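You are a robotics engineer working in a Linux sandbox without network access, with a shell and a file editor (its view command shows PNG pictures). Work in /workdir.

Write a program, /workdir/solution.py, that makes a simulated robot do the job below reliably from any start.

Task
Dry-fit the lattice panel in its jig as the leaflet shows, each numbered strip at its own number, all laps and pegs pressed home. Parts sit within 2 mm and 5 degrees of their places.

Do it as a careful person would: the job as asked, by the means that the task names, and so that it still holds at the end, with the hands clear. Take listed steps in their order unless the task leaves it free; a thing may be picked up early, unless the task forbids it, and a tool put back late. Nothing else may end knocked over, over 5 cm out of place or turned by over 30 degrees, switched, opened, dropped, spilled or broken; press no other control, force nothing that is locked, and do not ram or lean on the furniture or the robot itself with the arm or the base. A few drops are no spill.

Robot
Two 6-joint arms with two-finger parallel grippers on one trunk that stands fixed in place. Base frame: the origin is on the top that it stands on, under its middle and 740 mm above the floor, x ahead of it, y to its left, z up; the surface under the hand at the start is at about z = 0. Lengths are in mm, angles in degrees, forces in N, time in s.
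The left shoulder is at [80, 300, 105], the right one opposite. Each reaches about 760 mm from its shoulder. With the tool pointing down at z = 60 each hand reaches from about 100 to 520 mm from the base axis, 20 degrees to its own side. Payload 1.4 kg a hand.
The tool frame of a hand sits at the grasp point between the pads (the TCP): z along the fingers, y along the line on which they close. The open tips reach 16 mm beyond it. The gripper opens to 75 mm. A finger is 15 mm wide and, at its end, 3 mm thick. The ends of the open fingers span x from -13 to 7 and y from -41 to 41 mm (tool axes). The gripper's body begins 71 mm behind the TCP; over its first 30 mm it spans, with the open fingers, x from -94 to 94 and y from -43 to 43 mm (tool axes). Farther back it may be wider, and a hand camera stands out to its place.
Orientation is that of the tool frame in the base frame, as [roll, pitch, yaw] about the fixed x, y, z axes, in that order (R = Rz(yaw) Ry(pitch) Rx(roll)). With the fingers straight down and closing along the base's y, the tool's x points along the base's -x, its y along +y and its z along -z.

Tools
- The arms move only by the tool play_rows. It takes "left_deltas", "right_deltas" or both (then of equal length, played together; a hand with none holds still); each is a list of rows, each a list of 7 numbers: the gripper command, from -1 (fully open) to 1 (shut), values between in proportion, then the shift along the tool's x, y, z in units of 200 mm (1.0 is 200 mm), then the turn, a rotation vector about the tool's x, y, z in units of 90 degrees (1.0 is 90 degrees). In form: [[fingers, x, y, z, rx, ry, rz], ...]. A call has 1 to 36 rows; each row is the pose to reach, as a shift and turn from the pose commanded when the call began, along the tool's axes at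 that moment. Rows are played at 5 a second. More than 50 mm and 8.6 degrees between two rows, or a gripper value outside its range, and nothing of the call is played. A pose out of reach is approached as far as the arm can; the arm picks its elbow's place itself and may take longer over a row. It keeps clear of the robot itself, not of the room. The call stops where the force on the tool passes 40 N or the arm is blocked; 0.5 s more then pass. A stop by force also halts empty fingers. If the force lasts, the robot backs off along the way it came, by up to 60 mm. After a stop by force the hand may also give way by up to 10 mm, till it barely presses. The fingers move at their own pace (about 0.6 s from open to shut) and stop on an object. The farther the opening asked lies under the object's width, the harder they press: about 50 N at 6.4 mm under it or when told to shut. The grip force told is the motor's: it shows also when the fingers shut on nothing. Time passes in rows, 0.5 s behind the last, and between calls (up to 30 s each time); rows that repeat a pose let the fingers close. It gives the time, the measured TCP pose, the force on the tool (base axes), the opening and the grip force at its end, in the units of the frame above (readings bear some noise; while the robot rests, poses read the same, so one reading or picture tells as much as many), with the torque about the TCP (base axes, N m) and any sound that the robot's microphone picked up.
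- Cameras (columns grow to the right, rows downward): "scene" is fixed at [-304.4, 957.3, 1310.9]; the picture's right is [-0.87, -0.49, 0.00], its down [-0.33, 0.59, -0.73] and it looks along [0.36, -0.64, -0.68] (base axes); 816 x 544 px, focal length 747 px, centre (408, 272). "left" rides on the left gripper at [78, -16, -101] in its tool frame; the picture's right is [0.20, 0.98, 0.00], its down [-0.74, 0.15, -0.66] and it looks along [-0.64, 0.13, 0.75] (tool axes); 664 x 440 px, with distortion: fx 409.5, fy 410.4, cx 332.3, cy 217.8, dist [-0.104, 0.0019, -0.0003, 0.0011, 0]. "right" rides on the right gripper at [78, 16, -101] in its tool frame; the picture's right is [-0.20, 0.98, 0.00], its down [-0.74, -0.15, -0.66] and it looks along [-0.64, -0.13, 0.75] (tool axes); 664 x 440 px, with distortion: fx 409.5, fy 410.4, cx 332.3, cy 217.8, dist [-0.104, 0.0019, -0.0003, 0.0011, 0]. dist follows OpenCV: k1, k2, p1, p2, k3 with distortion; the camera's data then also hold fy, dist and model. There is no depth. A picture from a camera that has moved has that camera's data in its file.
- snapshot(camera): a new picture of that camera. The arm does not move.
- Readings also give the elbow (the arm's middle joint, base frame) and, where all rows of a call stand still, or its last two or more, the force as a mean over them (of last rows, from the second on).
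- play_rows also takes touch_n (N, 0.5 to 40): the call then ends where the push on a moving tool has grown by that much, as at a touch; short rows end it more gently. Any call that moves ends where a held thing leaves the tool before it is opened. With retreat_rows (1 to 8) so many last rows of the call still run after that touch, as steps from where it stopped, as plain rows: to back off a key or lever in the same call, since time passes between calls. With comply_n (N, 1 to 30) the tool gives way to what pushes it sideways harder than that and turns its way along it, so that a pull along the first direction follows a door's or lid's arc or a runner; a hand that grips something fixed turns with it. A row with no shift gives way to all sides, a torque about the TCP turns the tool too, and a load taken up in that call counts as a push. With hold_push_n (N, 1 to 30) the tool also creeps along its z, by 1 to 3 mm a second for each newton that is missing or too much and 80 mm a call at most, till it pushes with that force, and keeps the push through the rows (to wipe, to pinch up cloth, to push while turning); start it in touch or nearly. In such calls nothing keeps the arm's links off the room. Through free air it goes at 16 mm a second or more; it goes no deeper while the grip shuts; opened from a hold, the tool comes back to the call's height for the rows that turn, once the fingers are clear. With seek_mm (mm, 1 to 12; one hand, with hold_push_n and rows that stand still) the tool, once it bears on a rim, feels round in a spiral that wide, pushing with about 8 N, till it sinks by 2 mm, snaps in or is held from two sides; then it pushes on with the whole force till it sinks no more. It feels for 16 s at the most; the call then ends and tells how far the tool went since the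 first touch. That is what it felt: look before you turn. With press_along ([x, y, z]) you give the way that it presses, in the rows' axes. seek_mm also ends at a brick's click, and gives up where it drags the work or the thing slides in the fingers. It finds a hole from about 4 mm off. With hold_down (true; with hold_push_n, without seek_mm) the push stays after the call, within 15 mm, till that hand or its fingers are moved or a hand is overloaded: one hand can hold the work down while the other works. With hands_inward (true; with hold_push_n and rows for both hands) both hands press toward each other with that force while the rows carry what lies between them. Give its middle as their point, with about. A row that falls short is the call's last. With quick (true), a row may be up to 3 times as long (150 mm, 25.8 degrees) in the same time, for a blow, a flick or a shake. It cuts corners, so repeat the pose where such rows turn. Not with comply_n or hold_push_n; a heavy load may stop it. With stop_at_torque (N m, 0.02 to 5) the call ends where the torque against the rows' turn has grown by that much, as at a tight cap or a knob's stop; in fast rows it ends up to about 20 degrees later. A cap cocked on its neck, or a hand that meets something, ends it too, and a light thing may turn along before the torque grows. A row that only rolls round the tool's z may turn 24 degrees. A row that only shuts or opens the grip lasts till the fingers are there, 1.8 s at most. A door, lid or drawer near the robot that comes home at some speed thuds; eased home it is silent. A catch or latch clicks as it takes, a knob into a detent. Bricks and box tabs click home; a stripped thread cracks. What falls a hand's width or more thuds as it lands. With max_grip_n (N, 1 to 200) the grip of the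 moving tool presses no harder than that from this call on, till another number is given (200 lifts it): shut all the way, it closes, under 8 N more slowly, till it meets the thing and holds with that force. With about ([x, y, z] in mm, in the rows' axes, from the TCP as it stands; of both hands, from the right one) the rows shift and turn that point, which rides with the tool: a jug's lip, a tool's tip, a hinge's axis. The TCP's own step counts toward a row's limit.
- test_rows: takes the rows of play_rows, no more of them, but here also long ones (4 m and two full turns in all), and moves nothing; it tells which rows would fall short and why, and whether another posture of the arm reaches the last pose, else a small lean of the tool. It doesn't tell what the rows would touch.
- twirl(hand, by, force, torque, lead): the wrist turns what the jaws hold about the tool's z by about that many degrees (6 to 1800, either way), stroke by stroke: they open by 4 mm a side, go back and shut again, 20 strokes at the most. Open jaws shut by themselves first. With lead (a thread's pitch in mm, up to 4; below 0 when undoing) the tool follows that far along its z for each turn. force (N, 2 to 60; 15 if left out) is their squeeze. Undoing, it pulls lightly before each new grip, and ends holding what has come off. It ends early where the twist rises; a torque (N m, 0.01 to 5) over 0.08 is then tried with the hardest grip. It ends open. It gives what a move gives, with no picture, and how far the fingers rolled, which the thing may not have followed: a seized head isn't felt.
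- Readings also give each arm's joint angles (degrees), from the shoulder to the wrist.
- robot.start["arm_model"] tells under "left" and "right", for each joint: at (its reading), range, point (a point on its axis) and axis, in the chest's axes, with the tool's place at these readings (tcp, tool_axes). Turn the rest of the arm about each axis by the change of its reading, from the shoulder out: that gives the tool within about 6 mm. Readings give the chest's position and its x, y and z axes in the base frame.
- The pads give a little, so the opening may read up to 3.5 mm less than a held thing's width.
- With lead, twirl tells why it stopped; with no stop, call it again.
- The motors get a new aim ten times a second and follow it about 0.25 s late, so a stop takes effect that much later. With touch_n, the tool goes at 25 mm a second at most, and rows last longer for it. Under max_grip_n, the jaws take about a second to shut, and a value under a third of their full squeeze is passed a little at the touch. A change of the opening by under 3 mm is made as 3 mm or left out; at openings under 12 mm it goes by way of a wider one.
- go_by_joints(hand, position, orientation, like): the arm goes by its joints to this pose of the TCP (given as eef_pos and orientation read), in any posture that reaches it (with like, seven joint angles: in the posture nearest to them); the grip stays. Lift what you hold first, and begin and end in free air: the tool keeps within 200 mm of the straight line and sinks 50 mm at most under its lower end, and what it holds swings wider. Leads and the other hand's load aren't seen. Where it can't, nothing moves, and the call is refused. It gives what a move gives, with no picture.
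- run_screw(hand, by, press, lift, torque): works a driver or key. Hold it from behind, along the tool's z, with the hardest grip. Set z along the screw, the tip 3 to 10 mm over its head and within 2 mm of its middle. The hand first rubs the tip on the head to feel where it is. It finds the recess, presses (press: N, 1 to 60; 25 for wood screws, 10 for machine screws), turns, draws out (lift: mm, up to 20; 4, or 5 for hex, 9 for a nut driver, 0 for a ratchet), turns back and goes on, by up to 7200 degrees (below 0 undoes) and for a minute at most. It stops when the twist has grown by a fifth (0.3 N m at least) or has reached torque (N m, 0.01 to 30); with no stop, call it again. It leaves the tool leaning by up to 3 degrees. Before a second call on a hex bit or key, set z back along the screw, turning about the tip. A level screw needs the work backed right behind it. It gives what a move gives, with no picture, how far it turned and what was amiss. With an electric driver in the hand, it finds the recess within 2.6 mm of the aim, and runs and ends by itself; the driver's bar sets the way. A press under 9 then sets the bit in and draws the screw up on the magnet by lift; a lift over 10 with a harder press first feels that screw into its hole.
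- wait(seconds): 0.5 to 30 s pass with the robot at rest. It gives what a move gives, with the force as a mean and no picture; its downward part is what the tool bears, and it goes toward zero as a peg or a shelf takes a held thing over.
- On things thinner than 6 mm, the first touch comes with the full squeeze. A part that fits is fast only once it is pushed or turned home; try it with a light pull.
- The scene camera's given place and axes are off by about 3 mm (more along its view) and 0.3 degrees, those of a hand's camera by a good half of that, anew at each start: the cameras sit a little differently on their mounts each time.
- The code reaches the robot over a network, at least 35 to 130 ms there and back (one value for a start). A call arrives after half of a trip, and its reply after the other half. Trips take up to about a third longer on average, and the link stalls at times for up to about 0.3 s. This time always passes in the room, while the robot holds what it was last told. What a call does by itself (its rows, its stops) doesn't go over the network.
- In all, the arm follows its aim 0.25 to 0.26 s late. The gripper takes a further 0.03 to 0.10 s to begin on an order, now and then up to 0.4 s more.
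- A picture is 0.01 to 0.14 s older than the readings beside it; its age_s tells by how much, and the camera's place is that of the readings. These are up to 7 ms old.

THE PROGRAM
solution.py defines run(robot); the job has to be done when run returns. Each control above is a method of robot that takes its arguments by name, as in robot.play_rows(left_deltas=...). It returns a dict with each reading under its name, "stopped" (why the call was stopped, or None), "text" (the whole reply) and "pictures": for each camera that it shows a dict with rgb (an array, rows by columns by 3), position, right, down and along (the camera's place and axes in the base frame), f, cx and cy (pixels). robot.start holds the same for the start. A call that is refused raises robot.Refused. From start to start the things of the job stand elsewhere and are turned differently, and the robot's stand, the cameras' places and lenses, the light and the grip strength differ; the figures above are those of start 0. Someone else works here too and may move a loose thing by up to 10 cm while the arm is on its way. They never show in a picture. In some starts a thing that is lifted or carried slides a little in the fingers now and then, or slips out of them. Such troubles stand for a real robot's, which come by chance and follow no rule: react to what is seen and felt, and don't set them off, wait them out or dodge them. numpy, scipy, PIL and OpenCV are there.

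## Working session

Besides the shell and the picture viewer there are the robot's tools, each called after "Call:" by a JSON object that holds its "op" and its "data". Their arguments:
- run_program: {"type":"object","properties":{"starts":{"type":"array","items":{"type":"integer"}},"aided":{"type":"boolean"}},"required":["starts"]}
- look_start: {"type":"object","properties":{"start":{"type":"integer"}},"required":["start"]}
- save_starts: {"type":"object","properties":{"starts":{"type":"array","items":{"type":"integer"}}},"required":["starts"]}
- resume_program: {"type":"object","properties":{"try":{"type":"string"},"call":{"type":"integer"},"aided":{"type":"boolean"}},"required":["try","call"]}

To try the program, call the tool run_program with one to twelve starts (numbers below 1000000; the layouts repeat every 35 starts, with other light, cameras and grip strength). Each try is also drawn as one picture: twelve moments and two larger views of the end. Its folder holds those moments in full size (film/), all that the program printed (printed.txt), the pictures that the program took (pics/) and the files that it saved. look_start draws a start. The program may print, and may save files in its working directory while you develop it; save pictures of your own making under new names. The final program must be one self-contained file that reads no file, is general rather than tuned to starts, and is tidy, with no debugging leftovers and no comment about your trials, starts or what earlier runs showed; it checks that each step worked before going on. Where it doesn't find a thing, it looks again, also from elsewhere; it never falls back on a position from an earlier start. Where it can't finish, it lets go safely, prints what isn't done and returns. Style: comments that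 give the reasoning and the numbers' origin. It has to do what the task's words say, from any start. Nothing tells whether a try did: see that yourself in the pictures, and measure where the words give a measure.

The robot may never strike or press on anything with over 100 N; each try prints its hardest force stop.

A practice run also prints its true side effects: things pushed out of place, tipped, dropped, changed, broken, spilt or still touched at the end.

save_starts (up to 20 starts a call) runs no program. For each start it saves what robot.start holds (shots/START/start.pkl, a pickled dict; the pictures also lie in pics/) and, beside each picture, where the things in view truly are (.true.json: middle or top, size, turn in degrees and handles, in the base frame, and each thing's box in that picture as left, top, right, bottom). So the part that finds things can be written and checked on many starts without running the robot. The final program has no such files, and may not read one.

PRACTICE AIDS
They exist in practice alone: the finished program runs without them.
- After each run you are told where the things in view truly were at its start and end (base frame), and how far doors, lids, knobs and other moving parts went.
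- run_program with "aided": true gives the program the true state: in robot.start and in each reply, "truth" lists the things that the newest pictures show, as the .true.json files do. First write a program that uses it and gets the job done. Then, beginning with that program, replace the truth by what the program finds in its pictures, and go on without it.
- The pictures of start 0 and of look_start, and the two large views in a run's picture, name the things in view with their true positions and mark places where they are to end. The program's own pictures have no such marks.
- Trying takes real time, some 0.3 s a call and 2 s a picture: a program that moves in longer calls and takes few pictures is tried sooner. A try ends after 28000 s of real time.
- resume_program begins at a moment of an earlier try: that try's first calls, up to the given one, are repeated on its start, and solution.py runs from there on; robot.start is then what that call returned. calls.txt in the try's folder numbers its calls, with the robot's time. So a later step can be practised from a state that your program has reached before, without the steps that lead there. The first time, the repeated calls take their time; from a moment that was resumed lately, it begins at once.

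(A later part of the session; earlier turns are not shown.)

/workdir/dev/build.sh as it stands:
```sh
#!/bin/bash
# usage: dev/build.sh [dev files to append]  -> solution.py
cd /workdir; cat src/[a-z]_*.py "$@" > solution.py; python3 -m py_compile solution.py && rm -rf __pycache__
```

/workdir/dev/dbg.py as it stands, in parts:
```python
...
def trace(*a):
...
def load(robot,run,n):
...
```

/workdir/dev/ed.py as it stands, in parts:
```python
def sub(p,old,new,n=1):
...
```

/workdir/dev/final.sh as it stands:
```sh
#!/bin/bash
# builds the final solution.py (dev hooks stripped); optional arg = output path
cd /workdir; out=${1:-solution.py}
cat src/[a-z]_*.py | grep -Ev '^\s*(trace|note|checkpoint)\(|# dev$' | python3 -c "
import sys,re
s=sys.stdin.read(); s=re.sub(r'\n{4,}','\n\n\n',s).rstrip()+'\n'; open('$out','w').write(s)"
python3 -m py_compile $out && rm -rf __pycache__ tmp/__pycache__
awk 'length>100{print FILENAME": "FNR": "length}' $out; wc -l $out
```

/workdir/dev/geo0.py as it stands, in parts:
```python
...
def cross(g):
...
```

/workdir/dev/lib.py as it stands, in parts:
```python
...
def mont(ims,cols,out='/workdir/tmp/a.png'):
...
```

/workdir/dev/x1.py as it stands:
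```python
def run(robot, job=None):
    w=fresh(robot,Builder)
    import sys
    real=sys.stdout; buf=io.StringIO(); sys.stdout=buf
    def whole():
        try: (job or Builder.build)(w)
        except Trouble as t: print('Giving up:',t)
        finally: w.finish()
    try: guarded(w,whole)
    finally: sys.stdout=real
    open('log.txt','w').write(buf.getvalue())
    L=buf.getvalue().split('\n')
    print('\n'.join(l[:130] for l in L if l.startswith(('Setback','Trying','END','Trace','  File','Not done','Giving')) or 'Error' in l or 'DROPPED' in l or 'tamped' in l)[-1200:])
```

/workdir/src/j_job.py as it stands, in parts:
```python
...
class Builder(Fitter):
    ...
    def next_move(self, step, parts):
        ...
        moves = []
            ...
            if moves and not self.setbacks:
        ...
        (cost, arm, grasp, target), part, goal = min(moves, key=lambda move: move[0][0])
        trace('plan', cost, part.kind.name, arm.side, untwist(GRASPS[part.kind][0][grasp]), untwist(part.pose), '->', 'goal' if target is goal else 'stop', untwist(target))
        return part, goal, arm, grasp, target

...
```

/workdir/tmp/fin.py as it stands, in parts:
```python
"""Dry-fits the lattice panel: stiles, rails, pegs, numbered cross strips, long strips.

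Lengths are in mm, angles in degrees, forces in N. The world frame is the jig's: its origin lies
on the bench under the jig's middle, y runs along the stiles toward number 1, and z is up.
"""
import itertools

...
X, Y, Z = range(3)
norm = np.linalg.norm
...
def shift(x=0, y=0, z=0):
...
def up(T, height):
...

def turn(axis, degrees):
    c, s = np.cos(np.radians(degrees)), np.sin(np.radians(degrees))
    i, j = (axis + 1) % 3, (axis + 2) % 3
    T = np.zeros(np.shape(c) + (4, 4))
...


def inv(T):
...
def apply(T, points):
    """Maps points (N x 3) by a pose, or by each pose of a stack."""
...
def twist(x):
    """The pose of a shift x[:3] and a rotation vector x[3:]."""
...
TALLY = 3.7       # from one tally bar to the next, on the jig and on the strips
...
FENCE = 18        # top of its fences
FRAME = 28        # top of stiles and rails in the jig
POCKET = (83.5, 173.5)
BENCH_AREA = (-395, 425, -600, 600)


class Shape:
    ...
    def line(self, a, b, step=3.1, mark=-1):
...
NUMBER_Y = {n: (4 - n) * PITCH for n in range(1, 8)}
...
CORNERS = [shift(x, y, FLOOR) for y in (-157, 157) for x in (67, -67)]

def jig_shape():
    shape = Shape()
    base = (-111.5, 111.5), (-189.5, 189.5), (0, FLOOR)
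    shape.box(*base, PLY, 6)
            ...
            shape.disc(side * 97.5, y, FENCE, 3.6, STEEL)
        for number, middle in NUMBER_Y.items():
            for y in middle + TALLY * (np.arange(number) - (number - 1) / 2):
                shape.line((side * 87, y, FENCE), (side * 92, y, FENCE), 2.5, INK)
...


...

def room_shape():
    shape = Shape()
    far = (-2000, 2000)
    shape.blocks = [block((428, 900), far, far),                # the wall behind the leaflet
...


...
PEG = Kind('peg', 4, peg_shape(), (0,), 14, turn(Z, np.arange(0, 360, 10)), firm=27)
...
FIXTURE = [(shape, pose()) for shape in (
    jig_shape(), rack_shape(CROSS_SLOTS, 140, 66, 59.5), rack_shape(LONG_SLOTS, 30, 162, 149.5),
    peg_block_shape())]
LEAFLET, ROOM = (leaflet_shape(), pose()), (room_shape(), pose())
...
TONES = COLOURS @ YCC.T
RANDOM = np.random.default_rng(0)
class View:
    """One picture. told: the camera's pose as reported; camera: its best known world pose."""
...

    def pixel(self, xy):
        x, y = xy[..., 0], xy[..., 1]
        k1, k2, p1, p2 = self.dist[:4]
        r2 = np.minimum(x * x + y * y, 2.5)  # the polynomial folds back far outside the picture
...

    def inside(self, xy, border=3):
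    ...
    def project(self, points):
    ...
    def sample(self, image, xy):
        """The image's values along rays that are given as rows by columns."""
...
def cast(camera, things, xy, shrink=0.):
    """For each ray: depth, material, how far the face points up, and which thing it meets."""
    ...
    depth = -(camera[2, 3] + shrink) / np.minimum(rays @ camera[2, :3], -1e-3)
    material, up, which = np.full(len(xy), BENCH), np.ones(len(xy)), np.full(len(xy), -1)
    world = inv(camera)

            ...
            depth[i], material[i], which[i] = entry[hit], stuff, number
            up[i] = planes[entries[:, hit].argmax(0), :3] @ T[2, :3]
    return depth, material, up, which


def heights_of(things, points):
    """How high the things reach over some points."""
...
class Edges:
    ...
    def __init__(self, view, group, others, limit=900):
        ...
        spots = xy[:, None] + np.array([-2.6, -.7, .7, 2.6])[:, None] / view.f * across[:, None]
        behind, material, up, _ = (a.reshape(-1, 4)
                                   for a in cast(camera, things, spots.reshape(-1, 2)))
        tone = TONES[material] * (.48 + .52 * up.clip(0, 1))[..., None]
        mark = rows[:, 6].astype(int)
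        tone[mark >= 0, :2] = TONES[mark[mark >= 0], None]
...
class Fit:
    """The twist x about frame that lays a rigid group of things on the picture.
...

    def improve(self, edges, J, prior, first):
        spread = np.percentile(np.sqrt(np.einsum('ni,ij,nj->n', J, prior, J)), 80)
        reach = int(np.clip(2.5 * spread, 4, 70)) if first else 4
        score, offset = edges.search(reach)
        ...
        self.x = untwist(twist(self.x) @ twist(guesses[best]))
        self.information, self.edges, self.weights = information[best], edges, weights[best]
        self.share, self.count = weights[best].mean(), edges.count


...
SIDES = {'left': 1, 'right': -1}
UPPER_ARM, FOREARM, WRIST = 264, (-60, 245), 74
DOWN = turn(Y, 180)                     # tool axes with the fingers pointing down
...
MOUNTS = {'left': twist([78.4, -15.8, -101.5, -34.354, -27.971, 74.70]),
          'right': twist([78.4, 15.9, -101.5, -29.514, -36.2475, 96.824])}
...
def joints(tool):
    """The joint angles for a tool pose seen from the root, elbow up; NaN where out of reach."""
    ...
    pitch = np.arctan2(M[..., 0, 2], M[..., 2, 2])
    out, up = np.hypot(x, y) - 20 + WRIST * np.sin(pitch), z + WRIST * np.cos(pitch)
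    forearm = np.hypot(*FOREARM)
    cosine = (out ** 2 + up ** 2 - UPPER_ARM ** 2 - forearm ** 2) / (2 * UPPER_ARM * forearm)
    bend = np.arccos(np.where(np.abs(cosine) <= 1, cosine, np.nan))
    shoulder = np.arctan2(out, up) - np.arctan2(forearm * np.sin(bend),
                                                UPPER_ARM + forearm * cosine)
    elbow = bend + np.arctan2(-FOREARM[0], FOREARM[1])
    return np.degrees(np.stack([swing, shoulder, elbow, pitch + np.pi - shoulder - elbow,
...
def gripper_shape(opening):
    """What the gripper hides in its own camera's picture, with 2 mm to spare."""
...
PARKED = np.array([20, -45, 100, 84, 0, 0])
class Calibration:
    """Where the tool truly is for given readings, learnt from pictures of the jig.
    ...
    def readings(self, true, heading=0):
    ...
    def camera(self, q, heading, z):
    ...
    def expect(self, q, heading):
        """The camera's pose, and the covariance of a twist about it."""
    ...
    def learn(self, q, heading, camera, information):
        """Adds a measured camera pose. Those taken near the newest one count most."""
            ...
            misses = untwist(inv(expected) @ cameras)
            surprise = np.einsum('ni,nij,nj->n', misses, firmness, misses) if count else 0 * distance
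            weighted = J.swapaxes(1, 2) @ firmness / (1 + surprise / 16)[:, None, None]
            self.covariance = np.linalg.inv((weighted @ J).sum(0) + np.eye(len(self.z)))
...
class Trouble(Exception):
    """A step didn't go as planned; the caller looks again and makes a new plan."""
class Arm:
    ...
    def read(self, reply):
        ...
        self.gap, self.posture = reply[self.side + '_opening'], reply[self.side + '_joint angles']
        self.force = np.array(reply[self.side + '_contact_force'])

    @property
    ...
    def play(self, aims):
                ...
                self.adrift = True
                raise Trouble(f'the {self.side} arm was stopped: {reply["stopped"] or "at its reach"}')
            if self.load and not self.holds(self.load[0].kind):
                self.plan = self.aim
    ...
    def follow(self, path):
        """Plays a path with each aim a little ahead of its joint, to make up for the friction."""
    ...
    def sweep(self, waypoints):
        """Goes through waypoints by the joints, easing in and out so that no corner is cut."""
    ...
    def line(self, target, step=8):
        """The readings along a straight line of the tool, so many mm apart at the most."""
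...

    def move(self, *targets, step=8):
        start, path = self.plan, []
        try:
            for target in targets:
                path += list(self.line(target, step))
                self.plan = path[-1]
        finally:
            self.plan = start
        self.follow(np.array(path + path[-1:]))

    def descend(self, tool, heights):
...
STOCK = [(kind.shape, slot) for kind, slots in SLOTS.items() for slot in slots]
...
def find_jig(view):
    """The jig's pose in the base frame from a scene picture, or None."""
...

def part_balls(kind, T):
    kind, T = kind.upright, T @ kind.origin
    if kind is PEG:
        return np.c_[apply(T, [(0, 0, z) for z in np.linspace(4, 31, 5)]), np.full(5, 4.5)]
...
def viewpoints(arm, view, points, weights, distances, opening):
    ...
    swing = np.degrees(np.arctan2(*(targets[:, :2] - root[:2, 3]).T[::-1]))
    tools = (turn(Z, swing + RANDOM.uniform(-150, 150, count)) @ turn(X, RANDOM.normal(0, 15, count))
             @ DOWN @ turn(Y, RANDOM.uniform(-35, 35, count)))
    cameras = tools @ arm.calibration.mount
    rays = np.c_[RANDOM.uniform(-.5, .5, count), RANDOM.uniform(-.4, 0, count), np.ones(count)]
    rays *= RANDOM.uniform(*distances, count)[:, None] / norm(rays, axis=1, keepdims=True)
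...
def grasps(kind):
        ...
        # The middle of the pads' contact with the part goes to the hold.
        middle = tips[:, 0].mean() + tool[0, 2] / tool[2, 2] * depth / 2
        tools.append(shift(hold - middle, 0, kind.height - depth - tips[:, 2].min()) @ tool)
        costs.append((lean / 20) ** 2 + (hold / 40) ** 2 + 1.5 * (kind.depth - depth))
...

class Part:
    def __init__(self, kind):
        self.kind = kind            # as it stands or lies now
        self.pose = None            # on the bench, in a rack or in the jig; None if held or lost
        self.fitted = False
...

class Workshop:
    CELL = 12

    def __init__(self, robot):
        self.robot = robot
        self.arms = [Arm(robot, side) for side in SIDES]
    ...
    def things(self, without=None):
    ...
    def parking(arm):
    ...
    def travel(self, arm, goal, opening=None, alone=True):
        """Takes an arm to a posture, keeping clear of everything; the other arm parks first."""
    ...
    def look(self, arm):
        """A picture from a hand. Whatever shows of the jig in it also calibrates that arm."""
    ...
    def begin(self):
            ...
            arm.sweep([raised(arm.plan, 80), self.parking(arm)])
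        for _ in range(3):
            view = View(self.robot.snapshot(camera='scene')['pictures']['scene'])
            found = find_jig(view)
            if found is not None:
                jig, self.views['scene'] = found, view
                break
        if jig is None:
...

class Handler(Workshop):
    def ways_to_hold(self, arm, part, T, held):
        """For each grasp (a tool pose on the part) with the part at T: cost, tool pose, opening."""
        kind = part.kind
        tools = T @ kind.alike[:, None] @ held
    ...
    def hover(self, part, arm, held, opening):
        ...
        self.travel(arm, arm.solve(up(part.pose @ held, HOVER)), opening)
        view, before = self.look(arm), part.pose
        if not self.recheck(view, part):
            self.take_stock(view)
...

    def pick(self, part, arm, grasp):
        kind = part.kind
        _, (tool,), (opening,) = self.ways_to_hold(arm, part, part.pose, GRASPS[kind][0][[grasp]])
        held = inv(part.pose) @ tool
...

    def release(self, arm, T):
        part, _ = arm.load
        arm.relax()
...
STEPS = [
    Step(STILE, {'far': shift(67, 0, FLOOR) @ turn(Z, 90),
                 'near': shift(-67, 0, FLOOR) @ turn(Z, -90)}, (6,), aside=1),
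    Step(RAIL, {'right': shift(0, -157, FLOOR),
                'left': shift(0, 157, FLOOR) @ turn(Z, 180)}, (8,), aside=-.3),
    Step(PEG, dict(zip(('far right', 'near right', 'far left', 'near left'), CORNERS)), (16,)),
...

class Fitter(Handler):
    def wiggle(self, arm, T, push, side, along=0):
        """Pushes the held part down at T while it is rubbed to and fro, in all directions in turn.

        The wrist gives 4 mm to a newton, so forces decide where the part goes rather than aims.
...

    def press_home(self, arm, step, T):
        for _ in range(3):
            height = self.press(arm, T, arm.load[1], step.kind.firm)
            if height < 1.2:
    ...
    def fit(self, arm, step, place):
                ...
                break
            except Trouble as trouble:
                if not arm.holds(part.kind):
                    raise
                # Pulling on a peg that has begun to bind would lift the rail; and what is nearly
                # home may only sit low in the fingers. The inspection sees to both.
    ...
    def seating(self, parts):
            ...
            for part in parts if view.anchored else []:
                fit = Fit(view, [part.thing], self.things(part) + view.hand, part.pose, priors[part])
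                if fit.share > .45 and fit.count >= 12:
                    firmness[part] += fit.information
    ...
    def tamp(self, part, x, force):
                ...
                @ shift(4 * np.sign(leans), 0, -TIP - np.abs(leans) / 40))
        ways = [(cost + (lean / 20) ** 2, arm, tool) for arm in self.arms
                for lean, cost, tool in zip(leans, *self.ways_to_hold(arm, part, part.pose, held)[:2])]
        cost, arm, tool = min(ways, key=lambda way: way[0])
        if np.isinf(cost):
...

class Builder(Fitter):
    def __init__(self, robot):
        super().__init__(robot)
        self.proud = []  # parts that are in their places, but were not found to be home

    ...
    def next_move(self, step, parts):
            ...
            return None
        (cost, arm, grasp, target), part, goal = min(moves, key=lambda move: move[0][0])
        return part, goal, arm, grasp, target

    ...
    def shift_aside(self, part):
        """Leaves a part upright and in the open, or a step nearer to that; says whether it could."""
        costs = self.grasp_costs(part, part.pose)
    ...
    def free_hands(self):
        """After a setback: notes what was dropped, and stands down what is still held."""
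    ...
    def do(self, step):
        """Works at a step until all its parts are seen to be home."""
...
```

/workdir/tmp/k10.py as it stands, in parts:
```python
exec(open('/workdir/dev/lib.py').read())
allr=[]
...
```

```bash
cd /workdir && cat > tmp/e1.py <<'E'
exec(open('/workdir/dev/ed.py').read())
sub('a_geometry.py','''"""Dry-fits the lattice panel: stiles, rails, pegs, numbered cross strips, long strips.

Lengths are in mm, angles in degrees, forces in N. The world frame is the jig's: its origin lies
on the bench under the jig's middle, y runs along the stiles toward number 1, and z is up.
"""
''','''"""Dry-fits the lattice panel in the leaflet's order: stiles, rails, pegs, cross and long strips.

The joints of the kit have under a millimetre of play, while the arms' readings are off by
centimetres at the fingertips. So a model of the kit is laid on every picture: the jig tells where
the camera truly is, which calibrates the arm, and wood that the model doesn't explain is a loose
part. The last millimetre is left to touch. The joints are soft, so aiming them beside the tool
makes a known force, and each part is rubbed about under a light push until it drops in.

Lengths are in mm, angles in degrees, forces in N. The world frame is the jig's: its origin lies
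on the bench under the jig's middle, y runs along the stiles toward number 1, and z is up. Sizes
and colours were measured in the cameras' pictures, friction and stiffness in the arms' readings.
"Costs" only rank choices; 1 is about as awkward as a hand that leans by 20 degrees.
"""
''')
sub('a_geometry.py','''def turn(axis, degrees):
''','''def turn(axis, degrees):
    """A rotation about X, Y or Z."""
''')
sub('b_things.py','FRAME = 28        # top of stiles and rails in the jig\n','')
sub('b_things.py','''POCKET = (83.5, 173.5)
BENCH_AREA = (-395, 425, -600, 600)
''','''POCKET = (83.5, 173.5)               # half the room between the fences, along x and y
BENCH_AREA = (-395, 425, -600, 600)  # x from and to, y from and to
''')
sub('b_things.py','''def jig_shape():
''','''def jig_shape():
    """A plywood base with four fences, their screws, and the tallies that number the places."""
''')
sub('b_things.py','''        for number, middle in NUMBER_Y.items():
            for y in middle + TALLY''','''        for number, place in NUMBER_Y.items():
            for y in place + TALLY''')
sub('b_things.py','''def room_shape():
''','''def room_shape():
    """What else an arm could reach."""
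''')
sub('c_vision.py','''    def pixel(self, xy):
''','''    def pixel(self, xy):
        """Column and row of rays, by OpenCV's lens model."""
''')
sub('c_vision.py','material, up, which = np.full','material, facing, which = np.full')
sub('c_vision.py','            up[i] = planes','            facing[i] = planes')
sub('c_vision.py','return depth, material, up, which','return depth, material, facing, which')
sub('c_vision.py','''        behind, material, up, _ = (a.reshape(-1, 4)
                                   for a in cast(camera, things, spots.reshape(-1, 2)))
        tone = TONES[material] * (.48 + .52 * up.clip(0, 1))[..., None]
''','''        behind, material, facing, _ = (a.reshape(-1, 4)
                                       for a in cast(camera, things, spots.reshape(-1, 2)))
        tone = TONES[material] * (.48 + .52 * facing.clip(0, 1))[..., None]
''')
sub('c_vision.py','''    def improve(self, edges, J, prior, first):
''','''    def improve(self, edges, J, prior, first):
        """Least squares, in which an edge counts the less the farther (pixels) it is off."""
''')
sub('c_vision.py','''        self.information, self.edges, self.weights = information[best], edges, weights[best]
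        self.share, self.count = weights[best].mean(), edges.count
''','''        self.edges, self.weights = edges, weights[best]  # dev
        self.information = information[best]
        self.share, self.count = weights[best].mean(), edges.count
''')
sub('d_arm.py','''    out, up = np.hypot(x, y)''','''    out, high = np.hypot(x, y)''')
sub('d_arm.py','(out ** 2 + up ** 2','(out ** 2 + high ** 2')
sub('d_arm.py','''    shoulder = np.arctan2(out, up) - np.arctan2(forearm * np.sin(bend),
                                                UPPER_ARM + forearm * cosine)
''','''    shoulder = np.arctan2(out, high) - np.arctan2(forearm * np.sin(bend),
                                                  UPPER_ARM + forearm * cosine)
''')
sub('d_arm.py',"""            surprise = np.einsum('ni,nij,nj->n', misses, firmness, misses) if count else 0 * distance
""","""            # A sighting that stays four deviations off counts half: it may be a false fit.
            surprise = np.einsum('ni,nij,nj->n', misses, firmness, misses) * (count > 0)
""")
sub('d_arm.py',"""        self.force = np.array(reply[self.side + '_contact_force'])
""","""        self.force = np.array(reply[self.side + '_contact_force'])  # dev
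""")
sub('d_arm.py',"""                raise Trouble(f'the {self.side} arm was stopped: {reply["stopped"] or "at its reach"}')
""","""                raise Trouble(reply['stopped'] or f'the {self.side} arm fell short of its aim')
""")
sub('d_arm.py','''    def move(self, *targets, step=8):
        start, path = self.plan, []
        try:
            for target in targets:
                path += list(self.line(target, step))
                self.plan = path[-1]
        finally:
            self.plan = start
        self.follow(np.array(path + path[-1:]))
''','''    def move(self, target, step=8):
        path = self.line(target, step)
        self.follow(np.vstack([path, path[-1]]))
''')
sub('f_planning.py','''    tools = (turn(Z, swing + RANDOM.uniform(-150, 150, count)) @ turn(X, RANDOM.normal(0, 15, count))
             @ DOWN @ turn(Y, RANDOM.uniform(-35, 35, count)))
''','''    tools = (turn(Z, swing + RANDOM.uniform(-150, 150, count))
             @ turn(X, RANDOM.normal(0, 15, count))
             @ DOWN @ turn(Y, RANDOM.uniform(-35, 35, count)))
''')
sub('f_planning.py','''def part_balls(kind, T):
''','''def part_balls(kind, T):
    """Balls (x, y, z, radius) that fill a part."""
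''')
sub('f_planning.py','''        middle = tips[:, 0].mean()''','''        contact = tips[:, 0].mean()''')
sub('f_planning.py','shift(hold - middle, 0,','shift(hold - contact, 0,')
sub('g_workshop.py','''class Part:
''','''class Part:
    """One piece of the kit, and what is known about it."""

''')
sub('g_workshop.py','''class Workshop:
    CELL = 12
''','''class Workshop:
    """Keeps track of the parts, and moves the arms about to look at them."""

    CELL = 12
''')
sub('h_handling.py','''class Handler(Workshop):
''','''class Handler(Workshop):
    """Takes parts from one pose to another, by way of others where no one grasp will do."""

''')
sub('h_handling.py','''        view, before = self.look(arm), part.pose
''','''        before = part.pose  # dev
        view = self.look(arm)
''')
sub('h_handling.py','''    def pick(self, part, arm, grasp):
''','''    def pick(self, part, arm, grasp):
        """Takes a part up, once a last look has shown it in place and with room beside it."""
''')
sub('h_handling.py','''    def release(self, arm, T):
''','''    def lay_down(self, arm):
        """The last resort: lowers the held part onto whatever is under it, and lets go."""
        part, seat = arm.load
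        corners = apply(arm.tool @ seat, part.kind.shape.corners)
        gap = (corners[:, 2] - heights_of(self.things(), corners)).min()
        arm.move(up(arm.planned, -gap), step=4)
        self.release(arm, arm.tool @ seat)

    def release(self, arm, T):
''')
sub('j_job.py','''class Fitter(Handler):
''','''class Fitter(Handler):
    """Works held parts into their places by touch, and checks by sight that they are home."""

''')
sub('j_job.py','''class Builder(Fitter):
''','''class Builder(Fitter):
    """Follows the leaflet; after any setback it looks again and plans anew."""

''')
sub('j_job.py','''    def press_home(self, arm, step, T):
''','''    def press_home(self, arm, step, T):
        """Presses until the height reads well within the task's 2 mm."""
''')
sub('j_job.py','''                fit = Fit(view, [part.thing], self.things(part) + view.hand, part.pose, priors[part])
''','''                others = self.things(part) + view.hand
                fit = Fit(view, [part.thing], others, part.pose, priors[part])
''')
sub('j_job.py','''        ways = [(cost + (lean / 20) ** 2, arm, tool) for arm in self.arms
                for lean, cost, tool in zip(leans, *self.ways_to_hold(arm, part, part.pose, held)[:2])]
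''','''        ways = []
        for arm in self.arms:
            costs, tools, _ = self.ways_to_hold(arm, part, part.pose, held)
            ways += [(cost, arm, tool) for cost, tool in zip(costs + (leans / 20) ** 2, tools)]
''')
sub('j_job.py','''        (cost, arm, grasp, target), part, goal = min(moves, key=lambda move: move[0][0])
''','''        (_, arm, grasp, target), part, goal = min(moves, key=lambda move: move[0][0])
''')
sub('j_job.py',"trace('plan', cost,","trace('plan', _,")
sub('j_job.py','''"""Leaves a part upright and in the open, or a step nearer to that; says whether it could."""''','''"""Leaves a part upright and in the open, or nearer to that; says whether it could."""''')
sub('j_job.py','''            except Trouble as trouble:
                print(f'Setback: {trouble}.')
                self.setbacks += 1
''','''            except (Trouble, ValueError) as trouble:  # numpy raises the latter at an empty search
                print(f'Setback: {trouble}.')
                self.setbacks += 1
''')
sub('j_job.py','''            for _ in range(3):
                try:
                    self.free_hands()
                    for arm in self.arms:
                        self.travel(arm, self.parking(arm), 40, alone=False)
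''','''            for attempt in range(5):
                try:
                    for arm in self.arms:
                        if arm.load and attempt > 2:
                            self.lay_down(arm)
                    self.free_hands()
                    for arm in self.arms[::(-1) ** attempt]:  # one may be in the other's way
                        self.travel(arm, self.parking(arm), 40, alone=False)
''')
sub('g_workshop.py','''        for _ in range(3):
            view = View(self.robot.snapshot(camera='scene')['pictures']['scene'])
''','''        for swing in (0, 40, -40):  # the left arm may stand between the scene camera and the jig
            if swing:
                self.arms[0].sweep([PARKED + (swing, 0, 0, 0, 0, 0.)])
            view = View(self.robot.snapshot(camera='scene')['pictures']['scene'])
''')
E
python3 tmp/e1.py; grep -n "\.move(" src/*.py dev/*.py | grep -v "step=\|))$" | head; dev/final.sh tmp/fin.py; python3 dev/lint.py tmp/fin.py; cat dev/lib.py | head -60; ls runs/036_start53 runs/036_start53/pics | head -60
```

```text
src/h_handling.py:201:            arm.move(past @ inv(held) @ pose(-8 * way / norm(way)) @ held)
2431 tmp/fin.py
unused top ['run']
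unread attrs set()
no docstring: ['run'] []
import glob, pickle, json, sys, time, os
for _f in sorted(glob.glob('/workdir/src/[a-z]_*.py')): exec(compile(open(_f).read(),_f,'exec'))
np.set_printoptions(precision=2, suppress=True, linewidth=200)
JIG=pickle.load(open('/workdir/tmp/jig.pkl','rb'))
def draw(view,fits,scale=2,rot=True):
    im=cv2.resize(view.rgb[...,::-1].astype('u1'),None,fx=scale,fy=scale,interpolation=cv2.INTER_CUBIC)
    for f in fits:
        if not f.count: continue
        for p,w in zip(view.pixel(f.edges.xy),f.weights):
            cv2.circle(im,tuple(np.rint(((p+.5)*scale-.5)*16).astype(int)),18,(0,255,0) if w>.4 else (0,200,255) if w>.1 else (255,0,255),-1,cv2.LINE_AA,4)
    return cv2.rotate(im,cv2.ROTATE_180) if rot else im
def mont(ims,cols,out='/workdir/tmp/a.png'):
    h=max(i.shape[0] for i in ims); w=max(i.shape[1] for i in ims)
    ims=[cv2.copyMakeBorder(i,0,h-i.shape[0],0,w-i.shape[1],0) for i in ims]
    while len(ims)%cols: ims.append(np.zeros_like(ims[0]))
    cv2.imwrite(out,np.vstack([np.hstack(ims[i:i+cols]) for i in range(0,len(ims),cols)]))
def load_run(d):
    """looks with their views"""
    d=sorted(glob.glob('/workdir/runs/%s*'%d))[0]
    L=pickle.load(open(d+'/looks.pkl','rb'))
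    fs=[f for f in sorted(glob.glob(d+'/pics/*.png'),key=lambda f:int(os.path.basename(f).split('_')[0])) if 'scene' not in f and not os.path.basename(f).startswith('000')]
    fs=fs[len(fs)-len(L):] if len(fs)>len(L) else fs
    for l,f in zip(L,fs): l['file']=f
    return L
KIND={k.name:k for k in KINDS}
def view_of(l):
    p=json.load(open(l['file'][:-3]+'json')); p['rgb']=cv2.imread(l['file'])[...,::-1].copy()
    v=View(p); v.camera=l['camera']; v.grey=l['grey']
    hand=[(gripper_shape(l['gap']),pose())]
    if l['load']: hand.append((KIND[l['load'][0]].shape,l['load'][1]))
    v.hand=[(s,v.camera@inv(l['mount'])@T) for s,T in hand]
    return v
runs/036_start53:
calls.pkl
calls.txt
ck_110.pkl
ck_138.pkl
ck_165.pkl
ck_191.pkl
ck_203.pkl
ck_247.pkl
ck_271.pkl
ck_302.pkl
ck_333.pkl
ck_354.pkl
ck_384.pkl
ck_412.pkl
ck_438.pkl
ck_469.pkl
ck_539.pkl
ck_588.pkl
ck_61.pkl
ck_613.pkl
ck_638.pkl
ck_664.pkl
ck_692.pkl
ck_717.pkl
ck_745.pkl
ck_754.pkl
ck_783.pkl
ck_817.pkl
ck_87.pkl
film
film.png
log.txt
looks.pkl
pics
printed.txt
solution.py

runs/036_start53/pics:
000_left.json
000_left.png
000_right.json
000_right.png
000_scene.json
000_scene.png
007_scene.json
007_scene.png
008_scene.json
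008_scene.png
013_left.json
013_left.png
018_left.json
018_left.png
022_left.json
022_left.png
027_left.json
027_left.png
031_left.json
031_left.png
038_right.json
```

```bash
cd /workdir && cat > dev/pegs.py <<'E'
# usage: pegs.py RUN -> tmp/a.png : for each start the 4 pegs in the latest picture that shows them, with the nominal top marked
exec(open('/workdir/dev/lib.py').read())
def pic(f):
    p=json.load(open(f[:-3]+'json')); p['rgb']=cv2.imread(f)[...,::-1].copy(); return View(p)
ims=[]
for d in sorted(glob.glob('/workdir/runs/%s_*'%sys.argv[1]),key=lambda d:int(d.split('start')[1])):
    fs=sorted(glob.glob(d+'/pics/*.png'),key=lambda f:int(os.path.basename(f).split('_')[0]))
    hands=[f for f in fs if 'scene' not in f and '/000_' not in f]
    if len(hands)<60: continue
    base=inv(find_jig(pic([f for f in fs if 'scene' in f][1])))
    roots={s:shift(60,300*k,105) for s,k in SIDES.items()}
    cal={s:Calibration(base@roots[s],MOUNTS[s]) for s in SIDES}
    frame=[(st.kind.shape,T) for st in STEPS[:2] for T in st.places.values()]
    pegs=[(PEG.shape,T) for T in CORNERS]
    def anchor(f,marks,others):
        s='left' if 'left' in f else 'right'; v=pic(f); c=cal[s]
        q=joints(inv(roots[s])@v.told@inv(MOUNTS[s])); cam,doubt=c.expect(q,np.zeros(6)); v.camera=cam
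        v.hand=[(gripper_shape(12),cam@inv(c.mount))]
        fit=Fit(v,marks,others+[LEAFLET]+v.hand,cam,doubt*(4 if len(c.sightings)>1 else 1))
        if fit.share>.45 and fit.count>(80 if c.sightings else 200):
            v.camera=cam@inv(twist(fit.x)); c.learn(q,np.zeros(6),v.camera,fit.information); return v
    for f in hands[:12]: anchor(f,FIXTURE,STOCK)
    best={}
    for age,f in enumerate(hands[::-1][:60]):
        if len(best)==4 and min(b[0] for b in best.values())>.9-age/100: break
        v=anchor(f,FIXTURE+frame,pegs)
        if v is None: continue
        for k,T in enumerate(CORNERS):
            P=apply(T,[(0,0,16),(0,0,35),(0,0,45),(9,9,35),(-9,-9,35),(9,-9,35),(-9,9,35)]); xy,dep=v.project(P)
            if not v.inside(xy,8).all() or dep.min()<50 or (cast(v.camera,v.hand,xy)[0]<dep).any(): continue
            px=v.pixel(xy); q=norm(px[1]-px[0])/19
            if q-age/60>best.get(k,(-9,))[0]: best[k]=(q-age/60,v,os.path.basename(f)[:3])
    for k,T in enumerate(CORNERS):
        im=np.zeros((170,150,3),'u1')
        if k in best:
            _,v,n=best[k]; c=T[:3,3]+(0,0,27); z=c-v.camera[:3,3]; z/=norm(z); x=np.cross(z,(0,0,1)); x/=norm(x); y=np.cross(z,x)
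            S=4.5; u,w=np.meshgrid((np.arange(150)-75)/S,(np.arange(170)-85)/S)
            im=np.ascontiguousarray(v.sample(v.rgb,v.project(c+u[...,None]*x+w[...,None]*y)[0])[...,::-1])
            im=(im*200/np.percentile(im,98)).clip(0,255).astype('u1')
            eye=v.camera[:3,3]; D=norm(c-eye)
            for p in (T[:3,3]+(0,0,35),):
                r=(p-eye); r=r*D/(r@z); yy=int(round(85+r@y*S))
                cv2.line(im,(30,yy),(48,yy),(0,255,0)); cv2.line(im,(102,yy),(120,yy),(0,255,0))
            cv2.putText(im,'%s #%s'%(d.split('start')[1],n),(2,12),0,.42,(255,255,255))
        ims.append(im)
mont(ims,8)
E
OMP_NUM_THREADS=1 python3 dev/pegs.py 036
```

```text
(no output)
```

View /workdir/tmp/a.png

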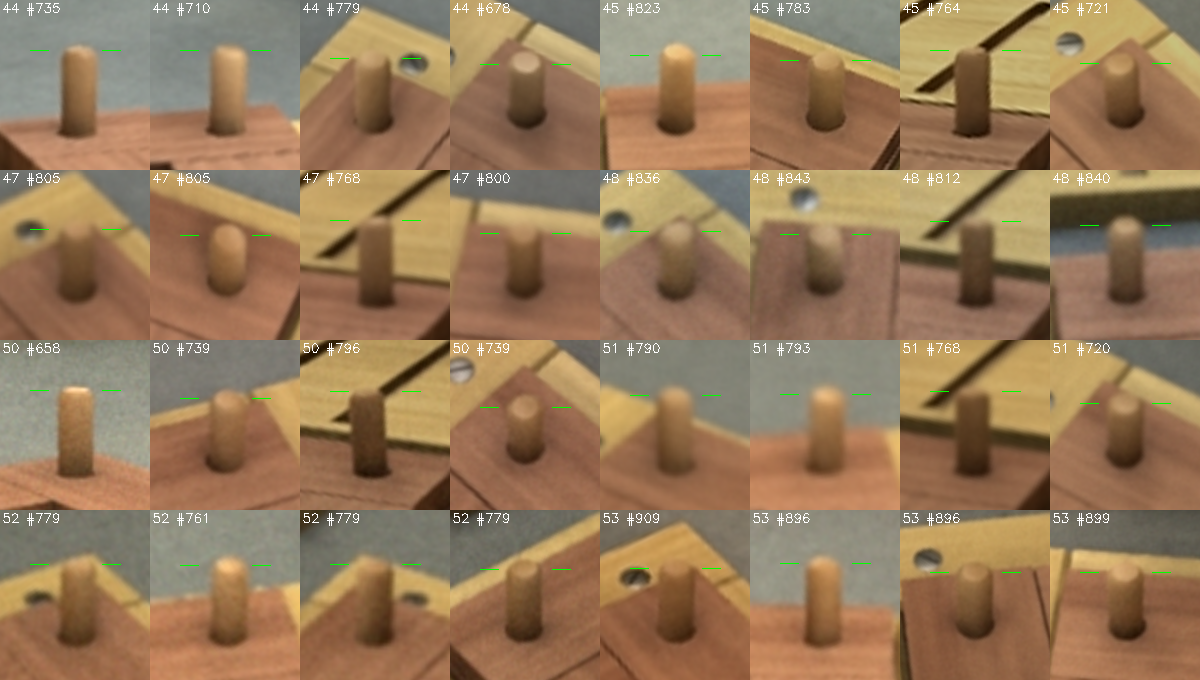

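```bash
cd /workdir; dev/build.sh dev/dbg.py dev/xlib.py dev/x1.py; df -h /workdir | tail -1; du -sh runs
```

```text
/dev/vda        252G  4.3G   77G   6% /
2.7G	runs
```

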